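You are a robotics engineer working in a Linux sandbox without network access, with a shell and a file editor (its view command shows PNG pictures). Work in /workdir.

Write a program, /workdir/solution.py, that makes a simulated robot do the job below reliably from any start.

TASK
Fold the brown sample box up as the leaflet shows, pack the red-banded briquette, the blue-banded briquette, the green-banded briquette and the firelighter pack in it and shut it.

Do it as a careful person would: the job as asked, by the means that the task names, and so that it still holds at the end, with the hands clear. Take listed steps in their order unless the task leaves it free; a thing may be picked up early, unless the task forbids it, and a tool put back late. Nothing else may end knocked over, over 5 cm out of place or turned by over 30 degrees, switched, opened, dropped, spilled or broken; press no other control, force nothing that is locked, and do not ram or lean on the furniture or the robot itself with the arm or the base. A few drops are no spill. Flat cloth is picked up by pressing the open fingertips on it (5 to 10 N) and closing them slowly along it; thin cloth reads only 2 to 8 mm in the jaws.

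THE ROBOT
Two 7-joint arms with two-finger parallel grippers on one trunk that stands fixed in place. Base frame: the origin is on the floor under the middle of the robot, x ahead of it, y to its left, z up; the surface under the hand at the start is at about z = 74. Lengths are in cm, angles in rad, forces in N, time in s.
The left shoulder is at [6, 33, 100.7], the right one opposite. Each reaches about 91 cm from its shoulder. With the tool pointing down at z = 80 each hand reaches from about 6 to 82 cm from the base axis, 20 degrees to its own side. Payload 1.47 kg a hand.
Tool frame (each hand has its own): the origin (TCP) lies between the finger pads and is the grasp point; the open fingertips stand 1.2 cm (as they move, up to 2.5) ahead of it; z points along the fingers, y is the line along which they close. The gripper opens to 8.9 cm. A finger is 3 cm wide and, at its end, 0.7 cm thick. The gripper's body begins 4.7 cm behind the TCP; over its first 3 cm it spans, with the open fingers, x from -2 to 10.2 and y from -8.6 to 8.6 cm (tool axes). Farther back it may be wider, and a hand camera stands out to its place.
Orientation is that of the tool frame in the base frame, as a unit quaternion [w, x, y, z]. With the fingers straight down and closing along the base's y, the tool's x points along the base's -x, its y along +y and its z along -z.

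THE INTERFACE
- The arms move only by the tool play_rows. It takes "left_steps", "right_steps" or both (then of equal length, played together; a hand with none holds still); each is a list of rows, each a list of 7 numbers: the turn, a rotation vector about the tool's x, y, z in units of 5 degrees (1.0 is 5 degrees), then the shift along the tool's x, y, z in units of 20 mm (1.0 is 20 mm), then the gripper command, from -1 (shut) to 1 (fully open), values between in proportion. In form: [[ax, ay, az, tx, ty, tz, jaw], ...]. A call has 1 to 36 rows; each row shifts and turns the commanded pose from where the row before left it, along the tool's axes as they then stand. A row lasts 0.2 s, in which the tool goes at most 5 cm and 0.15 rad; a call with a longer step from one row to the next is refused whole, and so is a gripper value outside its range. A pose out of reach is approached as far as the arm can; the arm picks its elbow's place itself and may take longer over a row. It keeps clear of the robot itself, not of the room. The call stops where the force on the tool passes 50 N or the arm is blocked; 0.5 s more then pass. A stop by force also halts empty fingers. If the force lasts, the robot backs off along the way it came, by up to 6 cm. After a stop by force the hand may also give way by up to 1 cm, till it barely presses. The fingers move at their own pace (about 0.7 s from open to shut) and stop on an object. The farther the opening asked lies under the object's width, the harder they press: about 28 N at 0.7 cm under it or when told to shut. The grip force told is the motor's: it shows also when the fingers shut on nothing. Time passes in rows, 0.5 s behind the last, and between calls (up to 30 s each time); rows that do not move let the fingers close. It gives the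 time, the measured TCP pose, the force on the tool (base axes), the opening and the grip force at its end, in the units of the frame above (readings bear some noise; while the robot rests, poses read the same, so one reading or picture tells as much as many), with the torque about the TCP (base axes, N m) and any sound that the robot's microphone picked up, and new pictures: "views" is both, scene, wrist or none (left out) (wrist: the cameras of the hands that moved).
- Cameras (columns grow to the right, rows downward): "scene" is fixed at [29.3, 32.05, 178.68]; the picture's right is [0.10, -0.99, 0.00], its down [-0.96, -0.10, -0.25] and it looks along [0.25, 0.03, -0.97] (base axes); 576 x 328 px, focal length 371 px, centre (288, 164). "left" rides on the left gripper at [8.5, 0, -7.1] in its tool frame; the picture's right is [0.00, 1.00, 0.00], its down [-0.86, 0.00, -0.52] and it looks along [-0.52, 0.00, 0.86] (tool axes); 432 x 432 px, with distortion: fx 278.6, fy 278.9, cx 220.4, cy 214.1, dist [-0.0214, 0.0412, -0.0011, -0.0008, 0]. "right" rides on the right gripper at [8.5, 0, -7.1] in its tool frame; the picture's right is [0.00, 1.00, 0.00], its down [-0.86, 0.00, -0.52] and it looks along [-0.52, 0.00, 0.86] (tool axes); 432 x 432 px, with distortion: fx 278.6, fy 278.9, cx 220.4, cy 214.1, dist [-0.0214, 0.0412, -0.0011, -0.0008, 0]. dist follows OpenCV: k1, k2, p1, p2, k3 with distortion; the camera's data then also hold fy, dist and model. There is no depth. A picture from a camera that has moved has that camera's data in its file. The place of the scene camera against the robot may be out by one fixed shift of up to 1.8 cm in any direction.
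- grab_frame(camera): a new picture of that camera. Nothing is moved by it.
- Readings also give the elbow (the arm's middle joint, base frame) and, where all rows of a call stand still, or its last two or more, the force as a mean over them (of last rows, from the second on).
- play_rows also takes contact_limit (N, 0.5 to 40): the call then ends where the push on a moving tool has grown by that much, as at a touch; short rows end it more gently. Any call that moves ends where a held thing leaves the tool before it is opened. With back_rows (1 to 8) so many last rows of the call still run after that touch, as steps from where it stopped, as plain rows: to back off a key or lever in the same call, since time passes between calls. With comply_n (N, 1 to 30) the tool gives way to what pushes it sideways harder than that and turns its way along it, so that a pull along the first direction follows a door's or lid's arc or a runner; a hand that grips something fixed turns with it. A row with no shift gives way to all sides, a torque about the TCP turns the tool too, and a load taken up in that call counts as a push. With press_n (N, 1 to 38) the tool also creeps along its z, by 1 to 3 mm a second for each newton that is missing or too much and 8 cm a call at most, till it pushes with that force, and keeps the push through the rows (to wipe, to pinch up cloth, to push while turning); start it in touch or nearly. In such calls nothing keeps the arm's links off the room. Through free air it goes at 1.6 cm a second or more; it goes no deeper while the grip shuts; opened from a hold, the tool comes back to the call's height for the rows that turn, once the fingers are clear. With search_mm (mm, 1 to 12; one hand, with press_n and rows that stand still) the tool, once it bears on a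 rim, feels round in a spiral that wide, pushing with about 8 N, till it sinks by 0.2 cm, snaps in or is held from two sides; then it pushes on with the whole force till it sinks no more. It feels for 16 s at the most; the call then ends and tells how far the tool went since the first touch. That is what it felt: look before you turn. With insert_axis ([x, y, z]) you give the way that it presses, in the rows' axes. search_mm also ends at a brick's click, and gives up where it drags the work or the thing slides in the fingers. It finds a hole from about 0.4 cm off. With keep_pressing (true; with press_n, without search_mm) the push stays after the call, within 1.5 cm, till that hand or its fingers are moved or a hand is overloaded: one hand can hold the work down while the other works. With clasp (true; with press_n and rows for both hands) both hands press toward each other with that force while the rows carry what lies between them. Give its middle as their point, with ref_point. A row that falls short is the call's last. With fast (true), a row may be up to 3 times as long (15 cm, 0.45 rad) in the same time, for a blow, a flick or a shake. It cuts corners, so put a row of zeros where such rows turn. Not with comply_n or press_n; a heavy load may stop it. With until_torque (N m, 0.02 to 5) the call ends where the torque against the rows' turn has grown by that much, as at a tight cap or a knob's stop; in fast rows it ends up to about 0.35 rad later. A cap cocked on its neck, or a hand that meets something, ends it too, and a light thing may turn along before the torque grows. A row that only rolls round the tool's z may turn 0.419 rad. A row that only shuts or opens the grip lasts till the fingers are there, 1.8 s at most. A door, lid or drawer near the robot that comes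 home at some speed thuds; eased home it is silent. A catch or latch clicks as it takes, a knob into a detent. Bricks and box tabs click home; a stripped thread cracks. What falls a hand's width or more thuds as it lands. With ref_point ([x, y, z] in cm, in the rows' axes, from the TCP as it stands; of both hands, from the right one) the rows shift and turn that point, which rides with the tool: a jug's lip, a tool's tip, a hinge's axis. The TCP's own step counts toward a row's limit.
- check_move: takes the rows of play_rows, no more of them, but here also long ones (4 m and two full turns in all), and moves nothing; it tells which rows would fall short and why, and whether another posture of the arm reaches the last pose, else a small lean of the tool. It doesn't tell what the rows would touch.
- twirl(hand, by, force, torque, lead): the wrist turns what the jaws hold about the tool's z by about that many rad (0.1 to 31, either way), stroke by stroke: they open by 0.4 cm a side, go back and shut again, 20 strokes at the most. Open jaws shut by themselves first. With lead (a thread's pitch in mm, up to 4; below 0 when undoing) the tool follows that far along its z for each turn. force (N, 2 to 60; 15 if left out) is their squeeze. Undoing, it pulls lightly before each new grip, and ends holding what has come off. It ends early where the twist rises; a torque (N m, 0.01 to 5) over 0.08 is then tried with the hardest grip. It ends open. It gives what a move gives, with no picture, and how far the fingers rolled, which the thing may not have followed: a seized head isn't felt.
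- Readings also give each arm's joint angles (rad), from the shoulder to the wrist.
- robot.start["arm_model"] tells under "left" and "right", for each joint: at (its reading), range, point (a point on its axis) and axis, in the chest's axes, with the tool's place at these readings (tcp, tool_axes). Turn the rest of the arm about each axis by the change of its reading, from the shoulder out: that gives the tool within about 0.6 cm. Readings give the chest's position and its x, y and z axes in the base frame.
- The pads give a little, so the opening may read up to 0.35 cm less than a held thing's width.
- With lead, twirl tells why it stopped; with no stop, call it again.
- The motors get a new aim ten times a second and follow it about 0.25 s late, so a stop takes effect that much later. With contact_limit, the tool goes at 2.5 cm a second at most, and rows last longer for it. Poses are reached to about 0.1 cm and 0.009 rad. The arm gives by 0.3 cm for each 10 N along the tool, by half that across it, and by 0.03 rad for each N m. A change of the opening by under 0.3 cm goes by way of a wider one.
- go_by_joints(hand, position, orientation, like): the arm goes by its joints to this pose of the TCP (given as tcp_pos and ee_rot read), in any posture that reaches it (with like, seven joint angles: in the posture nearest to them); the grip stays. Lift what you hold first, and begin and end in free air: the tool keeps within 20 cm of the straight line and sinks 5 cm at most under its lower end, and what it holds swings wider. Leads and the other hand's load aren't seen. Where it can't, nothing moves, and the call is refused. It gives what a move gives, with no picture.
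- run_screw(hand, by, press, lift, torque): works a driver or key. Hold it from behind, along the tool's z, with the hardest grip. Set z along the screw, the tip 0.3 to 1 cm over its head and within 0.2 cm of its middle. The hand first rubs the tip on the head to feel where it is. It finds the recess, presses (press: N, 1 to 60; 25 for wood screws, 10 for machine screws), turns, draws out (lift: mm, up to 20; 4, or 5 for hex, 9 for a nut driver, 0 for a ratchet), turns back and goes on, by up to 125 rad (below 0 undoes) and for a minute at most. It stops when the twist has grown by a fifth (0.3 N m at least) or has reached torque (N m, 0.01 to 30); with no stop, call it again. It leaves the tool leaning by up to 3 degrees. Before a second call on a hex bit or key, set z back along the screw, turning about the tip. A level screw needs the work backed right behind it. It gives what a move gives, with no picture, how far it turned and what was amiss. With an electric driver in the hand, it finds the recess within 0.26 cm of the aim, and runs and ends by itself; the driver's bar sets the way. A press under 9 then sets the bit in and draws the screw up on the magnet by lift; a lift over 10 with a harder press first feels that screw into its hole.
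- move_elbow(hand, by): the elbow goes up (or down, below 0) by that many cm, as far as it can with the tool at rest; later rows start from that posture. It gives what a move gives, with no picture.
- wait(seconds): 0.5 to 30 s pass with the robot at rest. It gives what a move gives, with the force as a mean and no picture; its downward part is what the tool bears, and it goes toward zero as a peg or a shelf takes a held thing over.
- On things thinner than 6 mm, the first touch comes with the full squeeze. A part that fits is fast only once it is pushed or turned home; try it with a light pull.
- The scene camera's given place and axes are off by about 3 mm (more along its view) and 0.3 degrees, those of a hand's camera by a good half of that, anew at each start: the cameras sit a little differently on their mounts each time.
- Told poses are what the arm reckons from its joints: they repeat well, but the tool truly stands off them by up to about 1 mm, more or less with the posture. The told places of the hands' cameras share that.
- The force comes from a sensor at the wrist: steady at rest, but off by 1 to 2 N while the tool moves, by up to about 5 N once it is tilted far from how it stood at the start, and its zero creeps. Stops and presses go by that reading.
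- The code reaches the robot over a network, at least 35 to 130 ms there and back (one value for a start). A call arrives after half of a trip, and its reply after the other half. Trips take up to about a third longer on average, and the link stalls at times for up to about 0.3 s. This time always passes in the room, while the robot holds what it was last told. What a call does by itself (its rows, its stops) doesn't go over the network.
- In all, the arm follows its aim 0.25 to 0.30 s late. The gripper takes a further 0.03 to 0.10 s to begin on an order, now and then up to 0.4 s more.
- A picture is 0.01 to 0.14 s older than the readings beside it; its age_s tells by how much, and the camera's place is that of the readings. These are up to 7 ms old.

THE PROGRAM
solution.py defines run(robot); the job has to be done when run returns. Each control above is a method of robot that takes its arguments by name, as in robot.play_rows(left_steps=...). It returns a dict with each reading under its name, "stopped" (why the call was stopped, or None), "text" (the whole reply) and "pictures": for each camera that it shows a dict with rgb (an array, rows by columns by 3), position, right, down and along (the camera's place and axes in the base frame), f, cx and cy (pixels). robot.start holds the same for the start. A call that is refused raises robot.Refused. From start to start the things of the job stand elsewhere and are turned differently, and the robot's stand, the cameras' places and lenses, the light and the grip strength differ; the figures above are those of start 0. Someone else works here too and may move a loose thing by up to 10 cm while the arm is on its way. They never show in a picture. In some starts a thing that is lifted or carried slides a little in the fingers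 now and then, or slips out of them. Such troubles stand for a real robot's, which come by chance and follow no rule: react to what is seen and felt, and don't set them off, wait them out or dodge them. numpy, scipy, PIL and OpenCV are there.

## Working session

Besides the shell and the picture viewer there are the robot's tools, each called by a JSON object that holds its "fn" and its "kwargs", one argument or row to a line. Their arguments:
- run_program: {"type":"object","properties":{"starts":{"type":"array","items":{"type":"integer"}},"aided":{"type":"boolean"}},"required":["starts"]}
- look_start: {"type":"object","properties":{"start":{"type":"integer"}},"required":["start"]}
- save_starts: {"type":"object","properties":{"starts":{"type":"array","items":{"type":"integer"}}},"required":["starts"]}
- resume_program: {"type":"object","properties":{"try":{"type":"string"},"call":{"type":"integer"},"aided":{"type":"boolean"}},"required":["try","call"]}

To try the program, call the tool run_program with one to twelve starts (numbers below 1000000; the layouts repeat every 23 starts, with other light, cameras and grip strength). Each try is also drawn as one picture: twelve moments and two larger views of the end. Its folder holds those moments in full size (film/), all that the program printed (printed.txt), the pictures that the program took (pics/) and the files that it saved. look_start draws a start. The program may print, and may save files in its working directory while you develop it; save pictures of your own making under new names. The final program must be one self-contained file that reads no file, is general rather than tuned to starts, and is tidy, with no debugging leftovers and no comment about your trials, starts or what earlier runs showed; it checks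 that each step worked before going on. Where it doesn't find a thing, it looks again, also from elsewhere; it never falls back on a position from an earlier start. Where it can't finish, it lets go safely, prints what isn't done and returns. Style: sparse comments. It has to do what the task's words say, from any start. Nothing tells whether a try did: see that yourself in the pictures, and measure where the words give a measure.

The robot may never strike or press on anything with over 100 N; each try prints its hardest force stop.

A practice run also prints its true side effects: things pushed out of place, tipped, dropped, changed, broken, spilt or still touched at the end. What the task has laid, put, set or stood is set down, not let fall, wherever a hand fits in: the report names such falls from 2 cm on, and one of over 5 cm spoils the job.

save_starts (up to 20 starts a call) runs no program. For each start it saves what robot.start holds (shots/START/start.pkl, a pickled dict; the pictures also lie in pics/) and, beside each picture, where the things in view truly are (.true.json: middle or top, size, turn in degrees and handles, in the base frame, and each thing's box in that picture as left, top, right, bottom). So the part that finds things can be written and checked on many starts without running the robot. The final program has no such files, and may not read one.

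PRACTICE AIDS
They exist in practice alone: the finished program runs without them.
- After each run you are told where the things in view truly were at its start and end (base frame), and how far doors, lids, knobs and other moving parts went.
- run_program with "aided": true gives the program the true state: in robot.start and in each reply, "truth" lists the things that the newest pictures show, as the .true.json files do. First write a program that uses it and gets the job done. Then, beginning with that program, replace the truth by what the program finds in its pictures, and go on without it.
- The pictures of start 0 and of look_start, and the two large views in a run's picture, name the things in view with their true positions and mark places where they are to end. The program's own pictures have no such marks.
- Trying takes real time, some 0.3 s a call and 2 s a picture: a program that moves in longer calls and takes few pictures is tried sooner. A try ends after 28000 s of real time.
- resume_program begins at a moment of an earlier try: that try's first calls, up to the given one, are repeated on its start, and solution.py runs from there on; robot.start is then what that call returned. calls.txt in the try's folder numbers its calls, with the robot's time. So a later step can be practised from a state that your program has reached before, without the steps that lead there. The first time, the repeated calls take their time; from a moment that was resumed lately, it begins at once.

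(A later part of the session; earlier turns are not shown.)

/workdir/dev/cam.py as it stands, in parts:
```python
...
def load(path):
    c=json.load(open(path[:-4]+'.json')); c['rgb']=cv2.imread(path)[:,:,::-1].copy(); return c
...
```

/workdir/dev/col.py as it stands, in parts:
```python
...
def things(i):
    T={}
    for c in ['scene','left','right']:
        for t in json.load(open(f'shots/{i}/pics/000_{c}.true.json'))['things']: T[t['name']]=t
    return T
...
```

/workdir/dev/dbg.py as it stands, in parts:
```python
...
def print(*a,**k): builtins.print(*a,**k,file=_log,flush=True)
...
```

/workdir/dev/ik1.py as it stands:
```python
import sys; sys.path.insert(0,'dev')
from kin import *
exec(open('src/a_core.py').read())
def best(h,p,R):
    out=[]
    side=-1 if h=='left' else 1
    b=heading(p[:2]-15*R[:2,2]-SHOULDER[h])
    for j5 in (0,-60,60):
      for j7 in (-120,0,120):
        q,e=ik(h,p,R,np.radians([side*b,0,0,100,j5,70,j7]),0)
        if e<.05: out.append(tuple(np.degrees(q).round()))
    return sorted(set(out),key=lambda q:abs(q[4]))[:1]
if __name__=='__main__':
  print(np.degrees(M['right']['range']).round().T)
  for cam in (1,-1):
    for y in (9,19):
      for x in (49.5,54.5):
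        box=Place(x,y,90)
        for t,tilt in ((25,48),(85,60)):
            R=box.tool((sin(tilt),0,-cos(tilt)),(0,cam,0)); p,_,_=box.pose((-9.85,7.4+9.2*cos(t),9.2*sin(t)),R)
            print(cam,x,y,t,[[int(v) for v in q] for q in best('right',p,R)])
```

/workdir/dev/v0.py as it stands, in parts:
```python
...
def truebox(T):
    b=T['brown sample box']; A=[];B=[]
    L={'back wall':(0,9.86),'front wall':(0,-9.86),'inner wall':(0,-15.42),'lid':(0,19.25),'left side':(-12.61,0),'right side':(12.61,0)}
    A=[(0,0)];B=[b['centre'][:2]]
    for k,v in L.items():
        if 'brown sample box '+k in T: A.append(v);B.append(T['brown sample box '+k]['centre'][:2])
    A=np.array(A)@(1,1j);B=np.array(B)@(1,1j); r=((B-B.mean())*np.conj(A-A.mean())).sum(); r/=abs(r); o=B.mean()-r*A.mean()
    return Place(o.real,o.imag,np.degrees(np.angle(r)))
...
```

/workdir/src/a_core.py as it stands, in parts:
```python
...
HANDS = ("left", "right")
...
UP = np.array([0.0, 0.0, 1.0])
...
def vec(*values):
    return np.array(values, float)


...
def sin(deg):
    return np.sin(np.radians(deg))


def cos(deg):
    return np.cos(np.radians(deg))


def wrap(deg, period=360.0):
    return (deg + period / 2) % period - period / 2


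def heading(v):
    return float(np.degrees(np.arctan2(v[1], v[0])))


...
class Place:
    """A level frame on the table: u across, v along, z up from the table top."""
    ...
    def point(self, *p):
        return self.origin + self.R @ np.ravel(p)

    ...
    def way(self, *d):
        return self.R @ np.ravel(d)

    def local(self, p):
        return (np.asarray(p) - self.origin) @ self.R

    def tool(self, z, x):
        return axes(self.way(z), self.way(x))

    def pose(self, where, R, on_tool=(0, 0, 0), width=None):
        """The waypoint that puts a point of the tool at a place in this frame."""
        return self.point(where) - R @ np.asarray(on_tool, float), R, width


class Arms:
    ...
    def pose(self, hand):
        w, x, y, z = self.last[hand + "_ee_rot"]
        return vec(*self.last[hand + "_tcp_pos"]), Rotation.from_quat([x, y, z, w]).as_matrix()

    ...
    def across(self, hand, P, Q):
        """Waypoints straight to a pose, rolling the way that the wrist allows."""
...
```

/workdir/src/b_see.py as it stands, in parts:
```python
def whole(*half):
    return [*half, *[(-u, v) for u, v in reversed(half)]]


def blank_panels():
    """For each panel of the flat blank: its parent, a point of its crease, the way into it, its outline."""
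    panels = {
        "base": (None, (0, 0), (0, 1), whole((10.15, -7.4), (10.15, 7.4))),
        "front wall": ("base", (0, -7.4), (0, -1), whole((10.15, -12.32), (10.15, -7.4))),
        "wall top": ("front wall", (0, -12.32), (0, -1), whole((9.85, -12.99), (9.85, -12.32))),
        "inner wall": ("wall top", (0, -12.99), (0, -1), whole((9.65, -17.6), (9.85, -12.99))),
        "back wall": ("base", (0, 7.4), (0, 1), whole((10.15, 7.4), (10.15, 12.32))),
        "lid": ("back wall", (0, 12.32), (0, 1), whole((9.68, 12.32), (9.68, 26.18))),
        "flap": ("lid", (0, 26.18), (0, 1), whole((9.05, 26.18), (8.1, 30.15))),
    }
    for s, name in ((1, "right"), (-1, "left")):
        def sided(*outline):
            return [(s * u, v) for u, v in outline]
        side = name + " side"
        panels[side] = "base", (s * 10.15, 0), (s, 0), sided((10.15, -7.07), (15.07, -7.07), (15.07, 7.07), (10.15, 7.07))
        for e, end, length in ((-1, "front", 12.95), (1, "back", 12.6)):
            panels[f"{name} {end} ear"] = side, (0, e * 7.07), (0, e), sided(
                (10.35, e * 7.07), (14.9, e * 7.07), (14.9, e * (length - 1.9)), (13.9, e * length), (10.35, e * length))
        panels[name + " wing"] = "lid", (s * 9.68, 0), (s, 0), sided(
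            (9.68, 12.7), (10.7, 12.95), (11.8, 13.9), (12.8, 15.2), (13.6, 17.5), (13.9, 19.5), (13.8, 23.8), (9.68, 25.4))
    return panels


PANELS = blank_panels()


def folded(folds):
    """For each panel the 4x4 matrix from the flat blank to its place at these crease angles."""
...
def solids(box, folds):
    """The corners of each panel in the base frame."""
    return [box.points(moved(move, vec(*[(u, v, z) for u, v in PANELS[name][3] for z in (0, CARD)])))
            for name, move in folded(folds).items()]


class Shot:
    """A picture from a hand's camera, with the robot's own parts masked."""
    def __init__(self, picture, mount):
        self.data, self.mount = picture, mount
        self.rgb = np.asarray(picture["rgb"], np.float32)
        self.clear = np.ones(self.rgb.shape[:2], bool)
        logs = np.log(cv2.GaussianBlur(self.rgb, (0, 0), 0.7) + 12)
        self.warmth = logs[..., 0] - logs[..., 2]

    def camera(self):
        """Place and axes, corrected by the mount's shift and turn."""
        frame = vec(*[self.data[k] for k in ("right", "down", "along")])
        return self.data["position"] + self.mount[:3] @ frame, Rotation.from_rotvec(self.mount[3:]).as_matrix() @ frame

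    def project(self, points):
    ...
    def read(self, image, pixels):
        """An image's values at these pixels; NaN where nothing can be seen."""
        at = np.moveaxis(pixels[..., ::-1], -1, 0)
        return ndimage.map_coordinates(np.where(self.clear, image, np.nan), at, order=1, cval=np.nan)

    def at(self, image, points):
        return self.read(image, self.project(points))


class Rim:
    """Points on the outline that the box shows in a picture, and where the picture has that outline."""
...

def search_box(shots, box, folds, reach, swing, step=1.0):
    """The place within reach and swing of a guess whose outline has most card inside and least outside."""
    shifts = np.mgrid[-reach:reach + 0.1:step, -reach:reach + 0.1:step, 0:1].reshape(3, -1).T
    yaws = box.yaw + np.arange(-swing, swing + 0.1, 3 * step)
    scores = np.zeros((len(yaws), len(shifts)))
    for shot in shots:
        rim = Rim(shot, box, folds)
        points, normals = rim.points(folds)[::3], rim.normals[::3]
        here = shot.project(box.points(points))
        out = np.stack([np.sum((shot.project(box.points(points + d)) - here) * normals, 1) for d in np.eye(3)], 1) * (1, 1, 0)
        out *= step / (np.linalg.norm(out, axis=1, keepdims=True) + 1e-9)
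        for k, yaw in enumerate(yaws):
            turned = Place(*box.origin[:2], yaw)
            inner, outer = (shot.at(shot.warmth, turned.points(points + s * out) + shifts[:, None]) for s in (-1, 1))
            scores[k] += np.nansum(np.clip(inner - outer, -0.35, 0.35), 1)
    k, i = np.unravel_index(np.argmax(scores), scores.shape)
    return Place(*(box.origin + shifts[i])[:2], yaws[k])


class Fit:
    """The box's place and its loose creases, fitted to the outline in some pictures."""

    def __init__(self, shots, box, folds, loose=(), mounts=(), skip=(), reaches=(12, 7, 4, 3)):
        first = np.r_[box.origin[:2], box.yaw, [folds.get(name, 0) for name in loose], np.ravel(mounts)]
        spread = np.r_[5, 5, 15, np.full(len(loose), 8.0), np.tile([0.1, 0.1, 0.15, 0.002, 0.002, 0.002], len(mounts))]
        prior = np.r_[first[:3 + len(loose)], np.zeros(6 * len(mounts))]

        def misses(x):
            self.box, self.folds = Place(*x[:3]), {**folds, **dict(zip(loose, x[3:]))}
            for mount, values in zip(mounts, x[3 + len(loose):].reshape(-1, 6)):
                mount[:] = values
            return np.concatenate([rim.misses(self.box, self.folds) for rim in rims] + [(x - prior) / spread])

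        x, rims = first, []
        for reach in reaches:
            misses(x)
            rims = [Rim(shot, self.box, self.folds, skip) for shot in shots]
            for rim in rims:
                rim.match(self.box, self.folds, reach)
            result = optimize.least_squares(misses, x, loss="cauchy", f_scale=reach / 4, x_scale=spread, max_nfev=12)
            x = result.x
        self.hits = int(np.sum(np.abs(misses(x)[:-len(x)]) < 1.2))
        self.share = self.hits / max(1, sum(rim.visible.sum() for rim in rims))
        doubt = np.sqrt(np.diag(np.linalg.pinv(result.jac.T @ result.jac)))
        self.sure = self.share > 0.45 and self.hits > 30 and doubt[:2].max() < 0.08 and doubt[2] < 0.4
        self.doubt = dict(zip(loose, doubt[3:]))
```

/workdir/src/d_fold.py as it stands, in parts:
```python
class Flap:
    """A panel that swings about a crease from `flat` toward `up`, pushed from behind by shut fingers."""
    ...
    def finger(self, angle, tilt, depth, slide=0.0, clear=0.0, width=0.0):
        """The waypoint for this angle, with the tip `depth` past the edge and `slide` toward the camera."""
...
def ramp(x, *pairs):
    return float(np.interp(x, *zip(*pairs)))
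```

View /workdir/tmp/m.png

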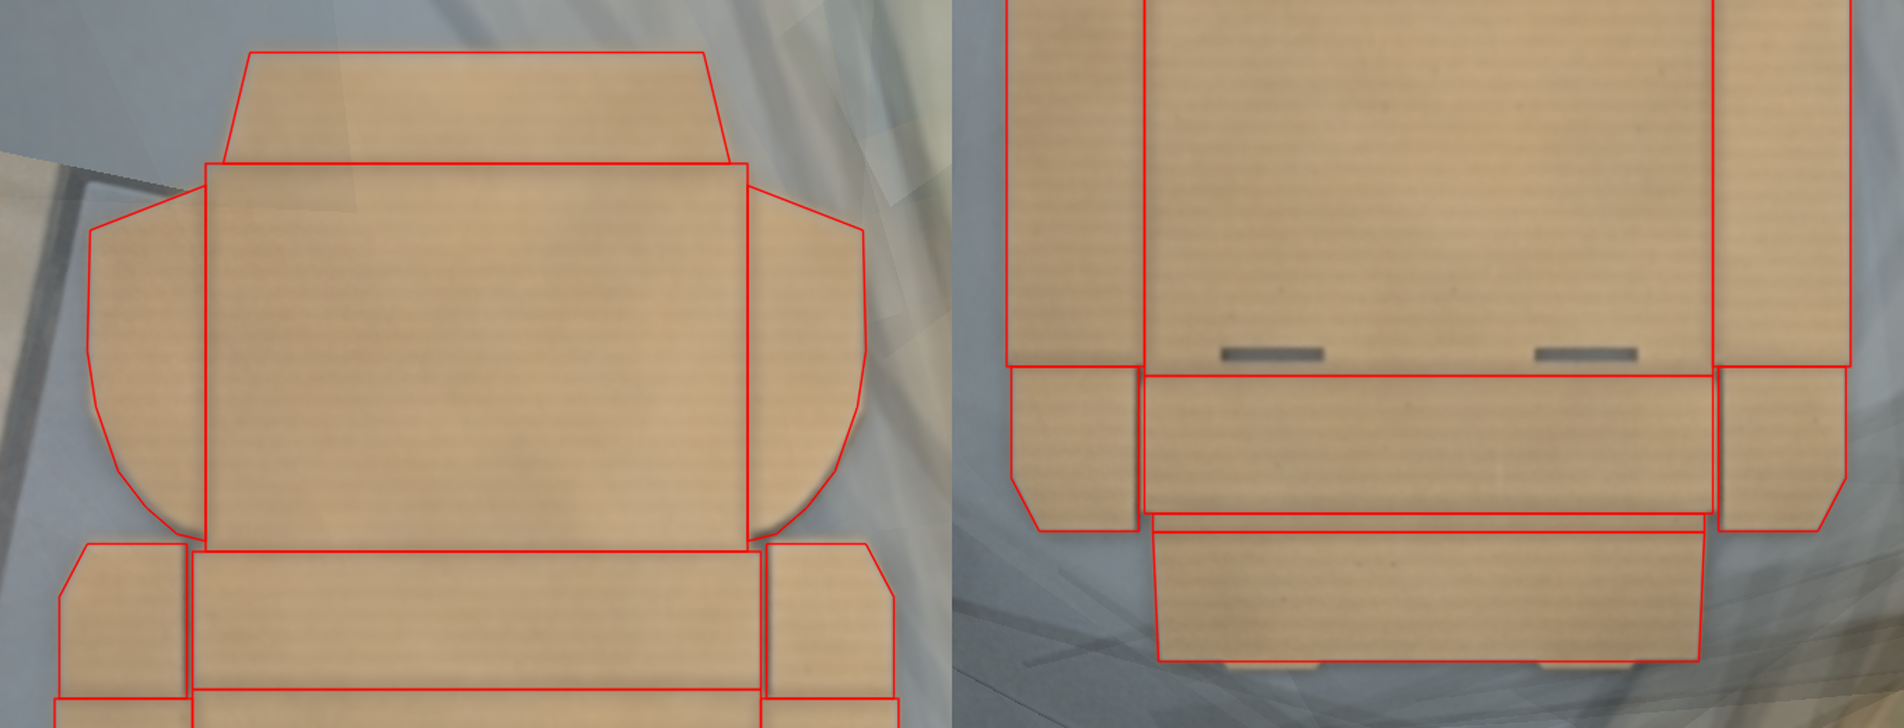

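```bash
cd /workdir && python3 - <<'E'
s=open('src/b_see.py').read()
s=s.replace('''        panels[name + " wing"] = "lid", (s * 9.68, 0), (s, 0), sided(
            (9.68, 12.7), (10.7, 12.95), (11.8, 13.9), (12.8, 15.2), (13.6, 17.5), (13.9, 19.5), (13.8, 23.8), (9.68, 25.4))
''','''        panels[name + " wing"] = "lid", (s * 9.68, 0), (s, 0), sided(
            (9.68, 12.8), (10.7, 13.05), (11.8, 13.9), (12.8, 15.25), (13.6, 17.5), (13.9, 19.5), (13.8, 23.8), (9.68, 25.4))
        panels[name + " tab"] = "inner wall", (0, -17.6), (0, -1), sided((3.85, -17.6), (7.25, -17.6), (7.05, -17.9), (4.05, -17.9))
''')
s=s.replace("[0.1, 0.1, 0.15, 0.002, 0.002, 0.002]","[0.2, 0.2, 0.25, 0.004, 0.004, 0.004]")
old=s[s.index("def search_box"):s.index("class Fit")]
new='''def search_box(shots, box, folds, reach, swing, step=1.0, count=3):
    """Places within reach and swing of a guess whose outline has most card inside and least outside."""
    shifts = np.mgrid[-reach:reach + 0.1:step, -reach:reach + 0.1:step, 0:1].reshape(3, -1).T
    yaws = box.yaw + np.arange(-swing, swing + 0.1, 3 * step)
    scores = np.zeros((len(yaws), len(shifts)))
    for shot in shots:
        rim = Rim(shot, box, folds)
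        points, normals = rim.points(folds)[::4], rim.normals[::4]
        here = shot.project(box.points(points))
        out = np.stack([np.sum((shot.project(box.points(points + d)) - here) * normals, 1) for d in np.eye(3)], 1) * (1, 1, 0)
        out *= step / (np.linalg.norm(out, axis=1, keepdims=True) + 1e-9)
        for k, yaw in enumerate(yaws):
            turned = Place(*box.origin[:2], yaw)
            inner, outer = (shot.at(shot.warmth, turned.points(points + s * out) + shifts[:, None]) for s in (-1, 1))
            scores[k] += np.nansum(np.clip(inner - outer, -0.35, 0.35), 1)
    places = []
    for _ in range(count):
        k, i = np.unravel_index(np.argmax(scores), scores.shape)
        places.append(Place(*(box.origin + shifts[i])[:2], yaws[k]))
        scores[np.ix_(np.abs(wrap(yaws - yaws[k])) < 7 * step, np.linalg.norm(shifts - shifts[i], axis=1) < 3 * step)] = -np.inf
    return places


'''
s=s.replace(old,new)
s=s.replace('''        logs = np.log(cv2.GaussianBlur(self.rgb, (0, 0), 0.7) + 12)
        self.warmth = logs[..., 0] - logs[..., 2]
''','''        self.logs = np.log(cv2.GaussianBlur(self.rgb, (0, 0), 0.7) + 12)
        self.warmth, self.light = self.logs[..., 0] - self.logs[..., 2], self.logs.mean(2)
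''')
s+='''

def grid(us, vs, z=0.0):
    return np.stack(np.broadcast_arrays(us[:, None], vs[None], z), -1)


def find_corner(shots):
    """The front right corner of the grey table, from the steps in brightness at its two edges."""
    def edge(frame, across, along, flip):
        points = frame.points(grid(across, along)[..., [1, 0, 2] if flip else [0, 1, 2]])
        light = np.concatenate([shot.at(shot.light, points) for shot in shots], 1)
        rise = np.clip(light[4:] - light[:-4], 0, 0.9) ** 2
        score = np.nansum(rise, 1) / (np.isfinite(rise).sum(1) + 30)
        weights = np.clip(score - 0.7 * score.max(), 0, None) * (np.abs(across - across[np.argmax(score) + 2]) < 1)[2:-2]
        return score.max(), weights @ across[2:-2] / (weights.sum() + 1e-9)

    def corner(yaw):
        frame = Place(0, 0, yaw)
        front, x = edge(frame, np.arange(22, 52, 0.2), np.arange(5, 65, 1.0), False)
        right, y = edge(frame, np.arange(-22, 12, 0.2), np.arange(x + 1, x + 50, 1.0), True)
        return min(front, right), front + right, Place(*frame.point(x, y, 0)[:2], yaw)

    weaker, _, place = max(map(corner, np.arange(-6, 6.1, 1.0)), key=lambda found: found[1])
    return place if weaker > 0.1 else None


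def find_item(shot, name, table):
    """The place of a briquette or the pack on the table, its u along the thing; None if it isn't seen whole."""
    cell, half = 0.2, ITEMS[name][2] / 2
    ground = table.points(grid(np.arange(-3, 55, cell), np.arange(0, 85, cell), half))
    pixels = shot.project(ground)
    logs = np.stack([shot.read(shot.logs[..., k], pixels) for k in range(3)], -1)
    seen = np.isfinite(logs[..., 0])
    if seen.sum() < 2000:
        return None
    r, g, b = np.moveaxis(np.nan_to_num(logs - shot.white), -1, 0)
    yellow = ndimage.binary_opening((g - b > 0.65) & (r - g < 0.5) & (r > g), iterations=2)
    mask = {"red": (r - np.maximum(g, b) > 0.55) & (g - b < 0.3), "green": g - np.maximum(r, b) > 0.25,
            "blue": b - np.maximum(r, g) > 0.3, "yellow": yellow}[ITEMS[name][3]]
    is_pack = mask is yellow
    mask = ndimage.binary_closing(mask, iterations=4) if is_pack else ndimage.binary_opening(mask, iterations=2)
    labels, count = ndimage.label(ndimage.binary_fill_holes(mask))
    areas = ndimage.sum(labels > 0, labels, range(1, count + 1)) * cell ** 2
    if not count or not (20 < areas.max() < 90 if is_pack else 6 < areas.max() < 28):
        return None
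    blob = labels == np.argmax(areas) + 1
    if not seen[ndimage.binary_dilation(blob, iterations=2)].all():
        return None
    if is_pack:
        hull = cv2.convexHull(np.float32(ground[blob][:, :2]))
        centre, size, angle = cv2.minAreaRect(hull)
        return Place(*centre, angle if size[0] > size[1] else angle + 90)
    centre = ground[blob].mean(0)
    ends = np.r_[-4.2:-2.3:0.3, 2.4:4.3:0.3]

    def darkness(yaw):
        place = Place(*centre[:2], yaw)
        inner, outer = (shot.at(shot.light, place.points(grid(ends, vec(-side, side), half))) for side in (1.2, 2.3))
        return np.nansum(np.clip(outer - inner, -0.5, 0.5))

    scores = ndimage.gaussian_filter1d([darkness(yaw) for yaw in range(0, 180, 2)], 2, mode="wrap")
    along = Place(0, 0, 2 * np.argmax(scores)).way(1, 0, 0)
    ray = shot.camera()[0] - centre
    return Place(*(centre + along * (ray @ along) * 0.8 * half / ray[2])[:2], heading(along))
'''
s=s.replace('''PANELS = blank_panels()
''','''PANELS = blank_panels()
ITEMS = {"red-banded briquette": (9.5, 3.5, 3.5, "red"), "blue-banded briquette": (9.5, 3.5, 3.5, "blue"),
         "green-banded briquette": (9.5, 3.5, 3.5, "green"), "firelighter pack": (9.0, 3.6, 2.6, "yellow")}
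''')
open('src/b_see.py','w').write(s)
E
cat > dev/v2.py <<'E'
exec(open('/workdir/dev/v0.py').read().split("if __name__")[0])
import warnings; warnings.simplefilter('ignore')
E=[];L={}
for i in range(23):
    s=pickle.load(open(f'shots/{i}/start.pkl','rb')); T=things(i); tb=truebox(T); t=time.time()
    shots=[Shot(s['pictures'][h],np.zeros(6)) for h in HANDS]
    for q in shots: q.clear[255:,:135]=q.clear[255:,305:]=q.clear[412:]=False
    tab=find_corner(shots); t1=time.time()-t
    if tab is None: print(i,'no corner'); continue
    f=max([Fit(shots,b,{},reaches=(20,12,7,4)) for b in search_box(shots,Place(50,18,-90),{},24,180,2,4)],key=lambda f:f.hits)
    q=shots[0]; P=tab.points(grid(np.arange(2,35),np.arange(35,75))); q.white=vec(*[np.nanmedian(q.at(q.logs[...,k],P)) for k in range(3)])
    o=[]
    for n in ITEMS:
        p=find_item(q,n,tab); tt=T[n]
        if p is None: o.append('None'); continue
        e=np.r_[p.local(vec(*tt['centre']))[:2],wrap(p.yaw-tt['yaw'],180)]; E.append(e); o.append(str(e.round(1)))
    L[i]=(tab.origin[:2],tb.origin[:2],tb.yaw,[(T[n]['centre'][:2],T[n]['yaw']) for n in ITEMS])
    print(i,tab.origin[:2],tab.yaw,(f.box.origin-tb.origin)[:2],round(f.share,2),*o,f'{t1:.1f} {time.time()-t:.1f}')
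print(np.mean(E,0),np.std(E,0)); pickle.dump(L,open('tmp/lay.pkl','wb'))
E
python3 dev/v2.py
```

```text
0 [38.82 -3.7 ] 0.0 [-0.41  0.14] 0.79 [ 0.2  0.1 -2. ] [ 0.2  0.1 -1. ] None [0.1 0.1 0.2] 0.1 4.0
1 [33.76 -8.89] 0.0 [0.42 0.  ] 0.82 [ -0.4   0.5 -42. ] [-0.2 -0.  -3. ] [-0.7  0.5 51. ] [-0.2  0.1 -0.1] 0.1 3.2
2 [33.65 -4.  ] 0.0 [-0.08 -0.07] 0.84 [-0.3 -0.2 -1. ] [-0.6  0.6 44. ] [ 0.4  0.1 -4. ] [ 0.4  0.2 -0.4] 0.1 2.6
3 [33.79 -9.  ] 0.0 [-0.2  -0.03] 0.5 [-1.4 -0.7 44. ] [-0.2 -0.4  1. ] [ 0.1 -0.2  1. ] [-0.1 -0.3 -0.4] 0.1 3.3
4 [33.96 -9.03] 0.0 [-0.37 -0.  ] 0.74 [ 0.3 -0.2 -3. ] [0.  0.3 0. ] None [ 0.2  0.4 -0.1] 0.1 3.6
5 [33.23 -9.23] 0.0 [-0.02 -0.06] 0.53 [ 0.  0. -1.] [  1.4   0.8 -68. ] None [0.4 0.7 0.9] 0.1 3.3
6 [33.96 -3.62] 0.0 [-0.19  0.27] 0.78 [ 0.1  0.2 -2. ] [-0.3 -0.2  0. ] [ 0.4  0.3 -2. ] [ 0.2  0.4 -1. ] 0.1 3.3
7 [33.26  1.07] 0.0 [-0.16  0.04] 0.98 [ 0.  -0.1 -1. ] [-0.2 -0.   0. ] [-0.1 -0.2  2. ] [ 0.1 -0.2  0.6] 0.1 3.4
8 [34.31 -4.02] 0.0 [0.16 0.09] 0.65 [ 0.4  0.2 -2. ] [-0.4  0.  -1. ] [-0.5  0.2 42. ] [0.  0.5 0. ] 0.1 3.3
9 [33.99 -8.93] 0.0 [ 0.09 -0.02] 0.71 [0.2 0.  1. ] [-0.  -0.3 -2. ] [ 0.4  0.2 -3. ] [ 0.4 -0.1  0.2] 0.1 4.3
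10 [33.78  0.78] 0.0 [-0.03 -0.22] 0.47 [-0.9  0.8 37. ] [-0.4 -0.   1. ] [-0.4  0.2  4. ] [0.2 0.6 0.3] 0.1 2.8
11 [38.81 -3.95] 0.0 [-0.01  0.06] 0.79 [-0.  -0.1 -2. ] [0.1 0.  0. ] [  0.6  -0.1 -35. ] [0.1 0.1 0.1] 0.1 3.3
12 [33.8   1.19] 0.0 [-0.22  0.17] 0.78 [ 0.1 -0.1  1. ] [ 0.  -0.2  1. ] [  1.4   0.1 -51. ] None 0.1 3.3
13 [33.68 -9.13] 0.0 [ 0.28 -0.18] 0.76 [ 0.4  0.  -3. ] [ 0.4 -0.1  0. ] [-0.1  0.1 -2. ] [0.2 0.2 1.1] 0.1 2.9
14 [38.67 -3.86] 0.0 [-0.03  0.01] 0.81 [ 0.4  0.4 -9. ] [0.1 0.1 2. ] None [-0.3  0.3  0. ] 0.1 2.8
15 [33.32 -9.22] 0.0 [ 0.04 -0.16] 0.66 [ 0.  -0.1 -2. ] [ 0.1 -0.1 -1. ] [ 0.   0.1 -4. ] [ 0.2 -0.  -0.8] 0.1 4.3
16 [33.58 -8.79] 0.0 [0.06 0.24] 0.84 [-0.4  0.1 48. ] [ 0.  -0.3 -2. ] [ 0.3 -0.2  2. ] None 0.1 3.8
17 [33.99 -3.97] 0.0 [0.06 0.  ] 0.89 [-0.2  0.  -1. ] [-0.3 -0.3 -1. ] [-0.3 -0.  -2. ] [0.6 0.3 1.2] 0.1 3.3
18 [34.01 -8.81] 0.0 [-0.22  0.05] 0.79 [-0.1  0.1  1. ] [ 0.1  0.1 -2. ] [ 0.1  0.1 -1. ] [0.1 0.1 0.2] 0.1 4.4
19 [33.56 -9.17] 0.0 [-0.02 -0.32] 0.77 [-0.2 -0.1  1. ] [-0.3 -0.  -2. ] None [ 0.1 -0.1 -0.1] 0.1 3.8
20 [33.82 -9.  ] 0.0 [-0.13 -0.22] 0.84 [ 0.   0.2 -1. ] [ 0.4 -0.2  1. ] [ 0.3 -0.3 -4. ] [0.1 0.2 0.5] 0.1 3.5
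21 [33.85 -8.98] 0.0 [-0.11 -0.15] 0.78 [  0.5  -0.1 -39. ] [-0.1 -0.   0. ] [-0.1 -0.1  5. ] [-0.1 -0.  -0.3] 0.1 3.4
22 [33.12  1.  ] 0.0 [ 0.13 -0.07] 0.82 [  0.6   0.3 -39. ] [-0.7  0.  44. ] [ 0.6 -0.  -2. ] [-0.1  0.7  0.1] 0.1 3.1
[ 0.04  0.07 -0.08] [ 0.41  0.27 17.95]
```

```bash
cd /workdir && cat > dev/v3.py <<'E'
exec(open('/workdir/dev/v0.py').read().split("if __name__")[0])
ims=[]
for i,n in ((1,0),(1,2),(22,0),(22,1),(12,2),(3,0),(10,0),(16,0),(21,0),(8,2),(0,0),(18,2)):
    s=pickle.load(open(f'shots/{i}/start.pkl','rb')); T=things(i); t=T[list(ITEMS)[n]]
    q=Shot(s['pictures']['left'],np.zeros(6)); P=Place(*t['centre'][:2],t['yaw']).points(grid(np.arange(-7,7,.05),np.arange(-7,7,.05),1.75))
    ims.append(np.uint8(np.clip(np.nan_to_num(np.dstack([q.at(q.rgb[...,k],P) for k in range(3)]))*1.5,0,255)))
cv2.imwrite('tmp/m.png',np.vstack([np.hstack(ims[:6]),np.hstack(ims[6:])])[...,::-1])
E
python3 dev/v3.py
```

```text
(no output)
```

View /workdir/tmp/m.png

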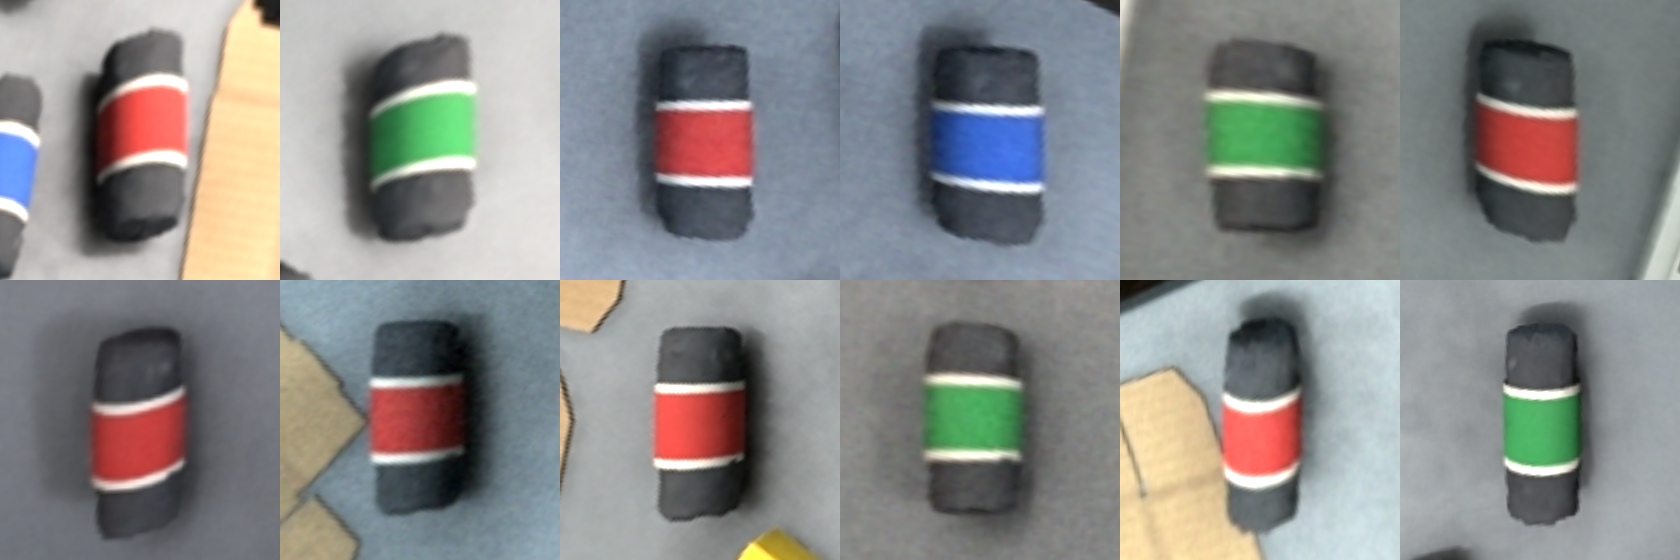

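```bash
cd /workdir && python3 - <<'E'
s=open('src/b_see.py').read()
old=s[s.index("    centre = ground[blob].mean(0)"):]
new='''    centre, lengths = ground[blob].mean(0), np.arange(-5.5, 5.55, 0.1)
    rims = np.interp(np.abs(lengths[15:-15]), (1.6, 2.0, 2.4, 2.6), (0, 1, 0, -0.2))

    def rim_match(yaw):
        place = Place(*centre[:2], yaw)
        _, v, z = place.local(shot.camera()[0]) - half * UP
        arc = np.arctan2(v, z) + np.linspace(-1, 1, 9)
        light = shot.at(shot.light, place.points(grid(lengths, half * np.sin(arc), half + half * np.cos(arc))))
        scores = np.correlate(np.nan_to_num(light - np.nanmean(light)).mean(1), rims - rims.mean(), "valid")
        return scores.max(), Place(*place.point((np.argmax(scores) - 15) * 0.1, 0, 0)[:2], yaw)

    return max(map(rim_match, range(0, 180, 2)), key=lambda found: found[0])[1]
'''
s=s.replace(old,new)
open('src/b_see.py','w').write(s)
E
python3 dev/v2.py | cut -d' ' -f1,7- | cut -c1-130
```

```text
0  0.14] 0.79 [ 0.2  0.1 -2. ] [0.2 0.  1. ] None [0.1 0.1 0.2] 0.1 4.6
1  ] 0.82 [-0.1 -0.  -4. ] [  1.3   1.  -77. ] [ 0.1  0.1 -7. ] [-0.2  0.1 -0.1] 0.1 3.7
2 [-0.08 -0.07] 0.84 [-0.3 -0.2 -1. ] [-0.2  0.2 -4. ] [ 0.4  0.1 -2. ] [ 0.4  0.2 -0.4] 0.1 3.7
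3 [-0.2  -0.03] 0.5 [-0.4 -0.7  8. ] [-0.2 -0.4  3. ] [ 0.1 -0.2 -1. ] [-0.1 -0.3 -0.4] 0.1 3.8
4  ] 0.74 [ 0.4 -0.2 -5. ] [0.  0.3 0. ] None [ 0.2  0.4 -0.1] 0.1 3.2
5 0.53 [ 0.1 -0.   1. ] [ 0.1  0.5 10. ] None [0.4 0.7 0.9] 0.1 3.9
6 0.27] 0.78 [ 0.2  0.2 -2. ] [-0.3 -0.2  0. ] [0.4 0.2 0. ] [ 0.2  0.4 -1. ] 0.1 3.5
7  0.04] 0.98 [ 0.1 -0.1 -5. ] [-0.1 -0.1  2. ] [ 0.  -0.2 -4. ] [ 0.1 -0.2  0.6] 0.1 3.4
8 0.65 [ 0.4  0.2 -2. ] [-0.4  0.  -1. ] [0.  0.3 2. ] [0.  0.5 0. ] 0.1 4.6
9 -0.02] 0.71 [0.2 0.  3. ] [-0.  -0.3 -2. ] [ 0.3  0.2 -5. ] [ 0.4 -0.1  0.2] 0.1 3.8
10 -0.22] 0.47 [-0.4 -0.  -7. ] [-0.4 -0.1 -1. ] [-0.4  0.2  2. ] [0.2 0.6 0.3] 0.2 3.2
11 0.06] 0.79 [ 0.  -0.1 -2. ] [-0.  -0.1 -4. ] [ 0.1  0.1 -3. ] [0.1 0.1 0.1] 0.1 3.8
12 [-0.22  0.17] 0.78 [ 0.1 -0.1  1. ] [ 0.1 -0.2  1. ] [ 0.  -0.2  5. ] None 0.1 3.1
13 -0.18] 0.76 [ 0.4  0.  -3. ] [ 0.3 -0.1  0. ] [-0.   0.1 -2. ] [0.2 0.2 1.1] 0.2 4.5
14 0.01] 0.81 [0.3 0.2 5. ] [ 0.   0.1 -2. ] None [-0.3  0.3  0. ] 0.1 3.4
15 -0.16] 0.66 [ 0.  -0.2  2. ] [ 0.  -0.2  5. ] [-0.3  0.2  0. ] [ 0.2 -0.  -0.8] 0.1 3.6
16 0.84 [ 0.3  0.2 -4. ] [-0.  -0.3 -2. ] [ 0.2 -0.2  2. ] None 0.1 3.8
17  ] 0.89 [-0.2 -0.  -3. ] [-0.3 -0.3 -1. ] [-0.3 -0.1 -4. ] [0.6 0.3 1.2] 0.1 3.4
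18 0.05] 0.79 [-0.1  0.1  7. ] [ 0.1  0.2 -4. ] [ 0.1  0.1 -1. ] [0.1 0.1 0.2] 0.1 4.1
19 0.77 [-0.2 -0.1  1. ] [-0.3 -0.1  2. ] None [ 0.1 -0.1 -0.1] 0.1 3.5
20 [-0.13 -0.22] 0.84 [ 0.1  0.2 -3. ] [ 0.3 -0.2  3. ] [ 0.3 -0.3 -2. ] [0.1 0.2 0.5] 0.1 3.1
21 0.78 [ 0.1 -0.  -9. ] [-0. -0.  2.] [-0.1 -0.1  3. ] [-0.1 -0.  -0.3] 0.1 3.5
22 0.0 [ 0.13 -0.07] 0.82 [0.1 0.2 3. ] [0.1 0.3 8. ] [ 0.7 -0.1  0. ] [-0.1  0.7  0.1] 0.1 3.7
[ 0.26 8.88]
```

```bash
cd /workdir && python3 - <<'E'
s=open('src/b_see.py').read()
old=s[s.index("    centre, lengths = ground[blob].mean(0)"):]
new='''    centre, lengths, whiteness = ground[blob].mean(0), np.arange(-5.2, 5.25, 0.1), shot.logs.min(2)
    rims = np.interp(np.abs(lengths[10:-10]), (1.55, 1.95, 2.35), (0, 1, 0))
    rims, ends = rims / rims.sum() - 1 / len(rims), np.r_[-4:-2.3:0.2, 2.4:4.1:0.2]

    def match(yaw):
        """How well the band's white rims and the flanks of the dark ends fit this direction."""
        place = Place(*centre[:2], yaw)
        _, v, z = place.local(shot.camera()[0]) - half * UP

        def surface(image, along, arc, radius):
            arc = np.arctan2(v, z) + arc
            return shot.at(image, place.points(grid(along, radius * np.sin(arc), half + radius * np.cos(arc))))

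        white = surface(whiteness, lengths, np.linspace(-1, 1, 9), half)
        scores = np.correlate(np.nan_to_num(white - np.nanmean(white)).mean(1), rims, "valid")
        shift = (np.argmax(scores) - 10) * 0.1
        inner, outer = (surface(shot.light, ends + shift, vec(-1.57, 1.57), half + d) for d in (-0.3, 0.2))
        flanks = np.nan_to_num(np.clip(outer - inner, -0.4, 0.4)).mean()
        return scores.max() + 1.5 * flanks, Place(*place.point(shift, 0, 0)[:2], yaw)

    return max(map(match, range(0, 180, 2)), key=lambda found: found[0])[1]
'''
s=s.replace(old,new)
open('src/b_see.py','w').write(s)
s=open('dev/v2.py').read()
s=s.replace("f=max([Fit","f=Fit(shots,tb,{}) if 1 else max([Fit").replace("print(i,tab.origin[:2],tab.yaw,(f.box.origin-tb.origin)[:2],round(f.share,2),*o,f'{t1:.1f} {time.time()-t:.1f}')","print(i,*o,f'{time.time()-t:.1f}')")
open('dev/v2.py','w').write(s)
E
python3 dev/v2.py | cut -c1-130
cat > dev/ik2.py <<'E'
exec(open('/workdir/dev/ik1.py').read().split("if __name__")[0]); exec(open('src/d_fold.py').read())
def show(tag,h,w): print(tag,h,w[0].round(),[[int(v) for v in q] for q in best(h,w[0],w[1])])
for y in (9.5,19.5):
  for x in (37.5,):
    box=Place(x,y,-90)
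    for s,h in ((1,'right'),(-1,'left')):
        f=Flap(box,(s*10.15,-7.0,.15),(s,0,0),4.92,(0,1,0))
        for t in (0,60,170): show(f'side{t}',h,f.finger(t,ramp(t,(70,30),(140,15)),2,ramp(t,(60,0),(110,7))))
        R=box.tool((-s*cos(80),0,-sin(80)),(0,1,0))
        for z in (2.6,9): show('ear',h,box.pose((s*12,-12.5,z),R,(0,0,2.45)))
E
python3 dev/ik2.py
```

```text
0 [ 0.2  0.1 -2. ] [0.2 0.  1. ] None [0.1 0.1 0.2] 1.1
1 [-0.2  0.  -2. ] [-0.2  0.  -1. ] [ 0.   0.1 -1. ] [-0.2  0.1 -0.1] 1.1
2 [-0.3 -0.2 -1. ] [-0.2  0.2  0. ] [ 0.7  0.1 -2. ] [ 0.4  0.2 -0.4] 1.0
3 [-0.2 -0.6  2. ] [-0.1 -0.4  1. ] [ 0.1 -0.2  1. ] [-0.1 -0.3 -0.4] 1.1
4 [ 0.4 -0.2 -3. ] [0.  0.3 0. ] None [ 0.2  0.4 -0.1] 1.0
5 [ 0.1 -0.   1. ] [ 0.1  0.5 10. ] None [0.4 0.7 0.9] 1.4
6 [ 0.2  0.2 -2. ] [-0.3 -0.2  0. ] [0.6 0.2 0. ] [ 0.2  0.4 -1. ] 1.3
7 [-0.1 -0.1 -1. ] [-0. -0.  0.] [ 0.  -0.2  0. ] [ 0.1 -0.2  0.6] 1.1
8 [0.4 0.1 0. ] [-0.4  0.  -1. ] [0.  0.3 0. ] [0.  0.5 0. ] 1.0
9 [ 0.3  0.1 -1. ] [-0.  -0.3 -2. ] [ 0.3  0.2 -3. ] [ 0.4 -0.1  0.2] 1.1
10 [-0.5  0.1 -1. ] [-0.4 -0.1 -1. ] [-0.3  0.2  0. ] [0.2 0.6 0.3] 1.1
11 [ 0.  -0.1 -2. ] [-0.2  0.   0. ] [0.  0.1 1. ] [0.1 0.1 0.1] 1.3
12 [ 0.1 -0.1  1. ] [ 0.1 -0.2  1. ] [ 0.1 -0.2  1. ] None 1.1
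13 [ 0.7 -0.  -1. ] [ 0.3 -0.1  0. ] [-0.   0.1  0. ] [0.2 0.2 1.1] 1.1
14 [0.4 0.2 1. ] [0.  0.1 0. ] None [-0.3  0.3  0. ] 1.4
15 [ 0.  -0.1  0. ] [ 0.1 -0.2  1. ] [  2.3   1.  -38. ] [ 0.2 -0.  -0.8] 1.7
16 [0.2 0.2 0. ] [-0.  -0.3 -2. ] [ 0.3 -0.1  0. ] None 1.1
17 [-0.2  0.  -1. ] [-0.3 -0.3 -1. ] [-0.4  0.   2. ] [0.6 0.3 1.2] 1.1
18 [-0.   0.1  1. ] [ 0.1  0.1 -2. ] [ 0.1  0.1 -1. ] [0.1 0.1 0.2] 1.2
19 [-0.2 -0.1  1. ] [-0.1 -0.1  0. ] None [ 0.1 -0.1 -0.1] 0.9
20 [ 0.1  0.2 -1. ] [ 0.4 -0.2  1. ] [ 0.3 -0.3 -2. ] [0.1 0.2 0.5] 1.1
21 [-0.  0. -3.] [-0. -0.  0.] [-0.1 -0.   1. ] [-0.1 -0.  -0.3] 1.6
22 [0.  0.2 1. ] [0.1 0.3 2. ] [ 1.2 -0.  -2. ] [-0.1  0.7  0.1] 1.2
[ 0.1   0.06 -0.55] [0.37 0.25 4.38]
side0 right [31. -7. 74.] [[44, 10, 0, 153, 101, 22, -54]]
side60 right [31. -5. 78.] [[47, 2, 0, 154, 87, 20, -36]]
side170 right [38.  2. 77.] [[47, 16, 0, 137, 33, 19, 17]]
ear right [25. -3. 79.] [[58, -4, 0, 159, 18, 17, 41]]
ear right [25. -3. 85.] [[56, -16, 0, 157, 11, 32, 47]]
side0 left [30. 26. 74.] [[2, 0, 0, 166, 69, 32, -63]]
side60 left [30. 24. 78.] [[6, -13, 0, 169, 58, 36, -46]]
side170 left [38. 17. 77.] [[24, 1, 0, 156, 40, 22, -13]]
ear left [25. 22. 79.] []
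ear left [25. 22. 85.] [[22, -52, 0, 177, 12, 51, 15]]
side0 right [31.  3. 74.] [[33, 29, 0, 141, -75, -26, 110]]
side60 right [31.  5. 78.] [[59, 13, 0, 141, 88, 15, -25]]
side170 right [38. 12. 77.] [[54, 26, 0, 122, 24, 22, 32]]
ear right [25.  7. 79.] [[64, 10, 0, 142, 13, 20, 53]]
ear right [25.  7. 85.] [[63, 0, 0, 140, 9, 31, 56]]
side0 left [30. 36. 74.] [[-23, 3, 0, 162, 48, 38, -67]]
side60 left [30. 34. 78.] [[-20, -10, 0, 165, 42, 44, -56]]
side170 left [38. 27. 77.] [[6, -3, 0, 159, 35, 27, -26]]
ear left [25. 32. 79.] []
ear left [25. 32. 85.] [[-7, -57, 0, 178, 11, 61, -13]]
```

```bash
cd /workdir
cat > dev/v4.py <<'E'
exec(open('/workdir/dev/v0.py').read().split("if __name__")[0])
L=pickle.load(open('tmp/lay.pkl','rb'))
def foot(c,yaw): return Place(*c,yaw).points(grid(np.linspace(-4.75,4.75,11),np.linspace(-1.75,1.75,3)).reshape(-1,3))[:,:2]
def dist(box,P):
    return min(-cv2.pointPolygonTest(cv2.convexHull(np.float32(s[:,:2])),tuple(map(float,p)),True) for s in solids(box,{}) for p in P[::2])
for i,(c,o,yaw,its) in L.items():
    b=Place(*o,yaw); g=Place(c[0]+4.3,c[1]+18.5,-90); m0,m1=b.point(0,6,0),g.point(0,6,0); dy=wrap(g.yaw-b.yaw)
    path=[]
    for t in np.linspace(0,1,8):
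        y=yaw+dy*t; path.append(Place(*(m0+(m1-m0)*t-Place(0,0,y).way(0,6,0))[:2],y))
    F=[foot(*k) for k in its]
    gaps=[np.linalg.norm(F[a][:,None]-F[k][None],axis=2).min() for a in range(4) for k in range(a)]
    print(i,'move',(m1-m0)[:2].round(),round(dy),'start',round(min(dist(b,f) for f in F),1),'path',np.array([min(dist(p,f) for p in path[1:]) for f in F]).round(1),'gap',round(min(gaps),1),'X',round(min(k[0][0] for k in its)-c[0]),round(max(k[0][0] for k in its)-c[0]),'Y',round(max(k[0][1] for k in its)-c[1]))
E
python3 dev/v4.py
```

```text
0 move [-11.  -2.] 5 start -0.3 path [ 0.3 10.3  3.3 12.2] gap 4.9 X 8 31 Y 50
1 move [-5. -5.] -2 start 1.5 path [2.1 9.8 9.7 5.7] gap 3.2 X 8 35 Y 52
2 move [-14.  -3.] -20 start 2.2 path [9.1 8.9 2.6 6.5] gap 1.6 X 6 36 Y 50
3 move [-19.  -3.] -27 start 3.7 path [ 8.8 22.4  3.4  0.6] gap 2.4 X 6 32 Y 62
4 move [-15.   5.] 18 start 4.4 path [ 3.6 16.1  5.9 13.9] gap 3.3 X 7 30 Y 55
5 move [-16.   3.] 6 start 10.6 path [17.8 15.3  9.5 19. ] gap 3.0 X 8 38 Y 56
6 move [-9.  1.] 21 start -0.3 path [ 0.6 19.9 28.3  9.3] gap 2.4 X 8 28 Y 63
7 move [-15.  -8.] -33 start 1.7 path [14.6  2.8  3.1  7.3] gap 2.7 X 9 36 Y 57
8 move [-15.   5.] 35 start 6.5 path [ 5.8 14.9 23.  10.3] gap 4.1 X 8 32 Y 61
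9 move [-16.   6.] 27 start 4.9 path [ 6.5 22.6  5.1 10.6] gap 3.3 X 7 26 Y 59
10 move [-6.  1.] 168 start 7.4 path [15.  -0.7 -1.2  9.7] gap 5.0 X 9 29 Y 64
11 move [-14.   0.] 8 start 3.8 path [ 4.4 14.1  4.1 23.1] gap 3.3 X 12 36 Y 60
12 move [-16.   3.] 15 start 4.3 path [ 3.9 17.4 13.  21.9] gap 3.8 X 9 38 Y 57
13 move [-8.  1.] 17 start 4.6 path [ 4.5  5.3 21.  16.2] gap 5.5 X 8 30 Y 58
14 move [-11.   0.] 37 start 2.0 path [ 3.8  9.5 21.9  1.6] gap 4.3 X 7 29 Y 60
15 move [-14.   3.] 38 start -0.5 path [12.6  0.9  8.3  1.8] gap 3.0 X 6 34 Y 52
16 move [-19.  -2.] 25 start 1.8 path [ 1.  15.8 13.6  7.9] gap 5.8 X 9 31 Y 58
17 move [-13.  -2.] 17 start -0.2 path [ 1.  15.   0.8 11.1] gap 2.2 X 7 32 Y 56
18 move [-19.  -0.] -34 start 3.3 path [17.9  5.5 12.9  3.8] gap 3.8 X 9 32 Y 57
19 move [-15.   2.] -15 start 8.3 path [ 3.3 24.5  8.8 17.4] gap 2.8 X 9 26 Y 61
20 move [-13.   0.] 18 start 2.2 path [18.2  2.4  4.3 20.6] gap 2.1 X 9 33 Y 58
21 move [-14.  -0.] -31 start 3.7 path [ 3.1 11.   1.5  9.9] gap 1.7 X 4 28 Y 50
22 move [-15.   0.] 10 start 4.3 path [ 8.1 13.9  5.   4.6] gap 3.6 X 11 34 Y 53
```

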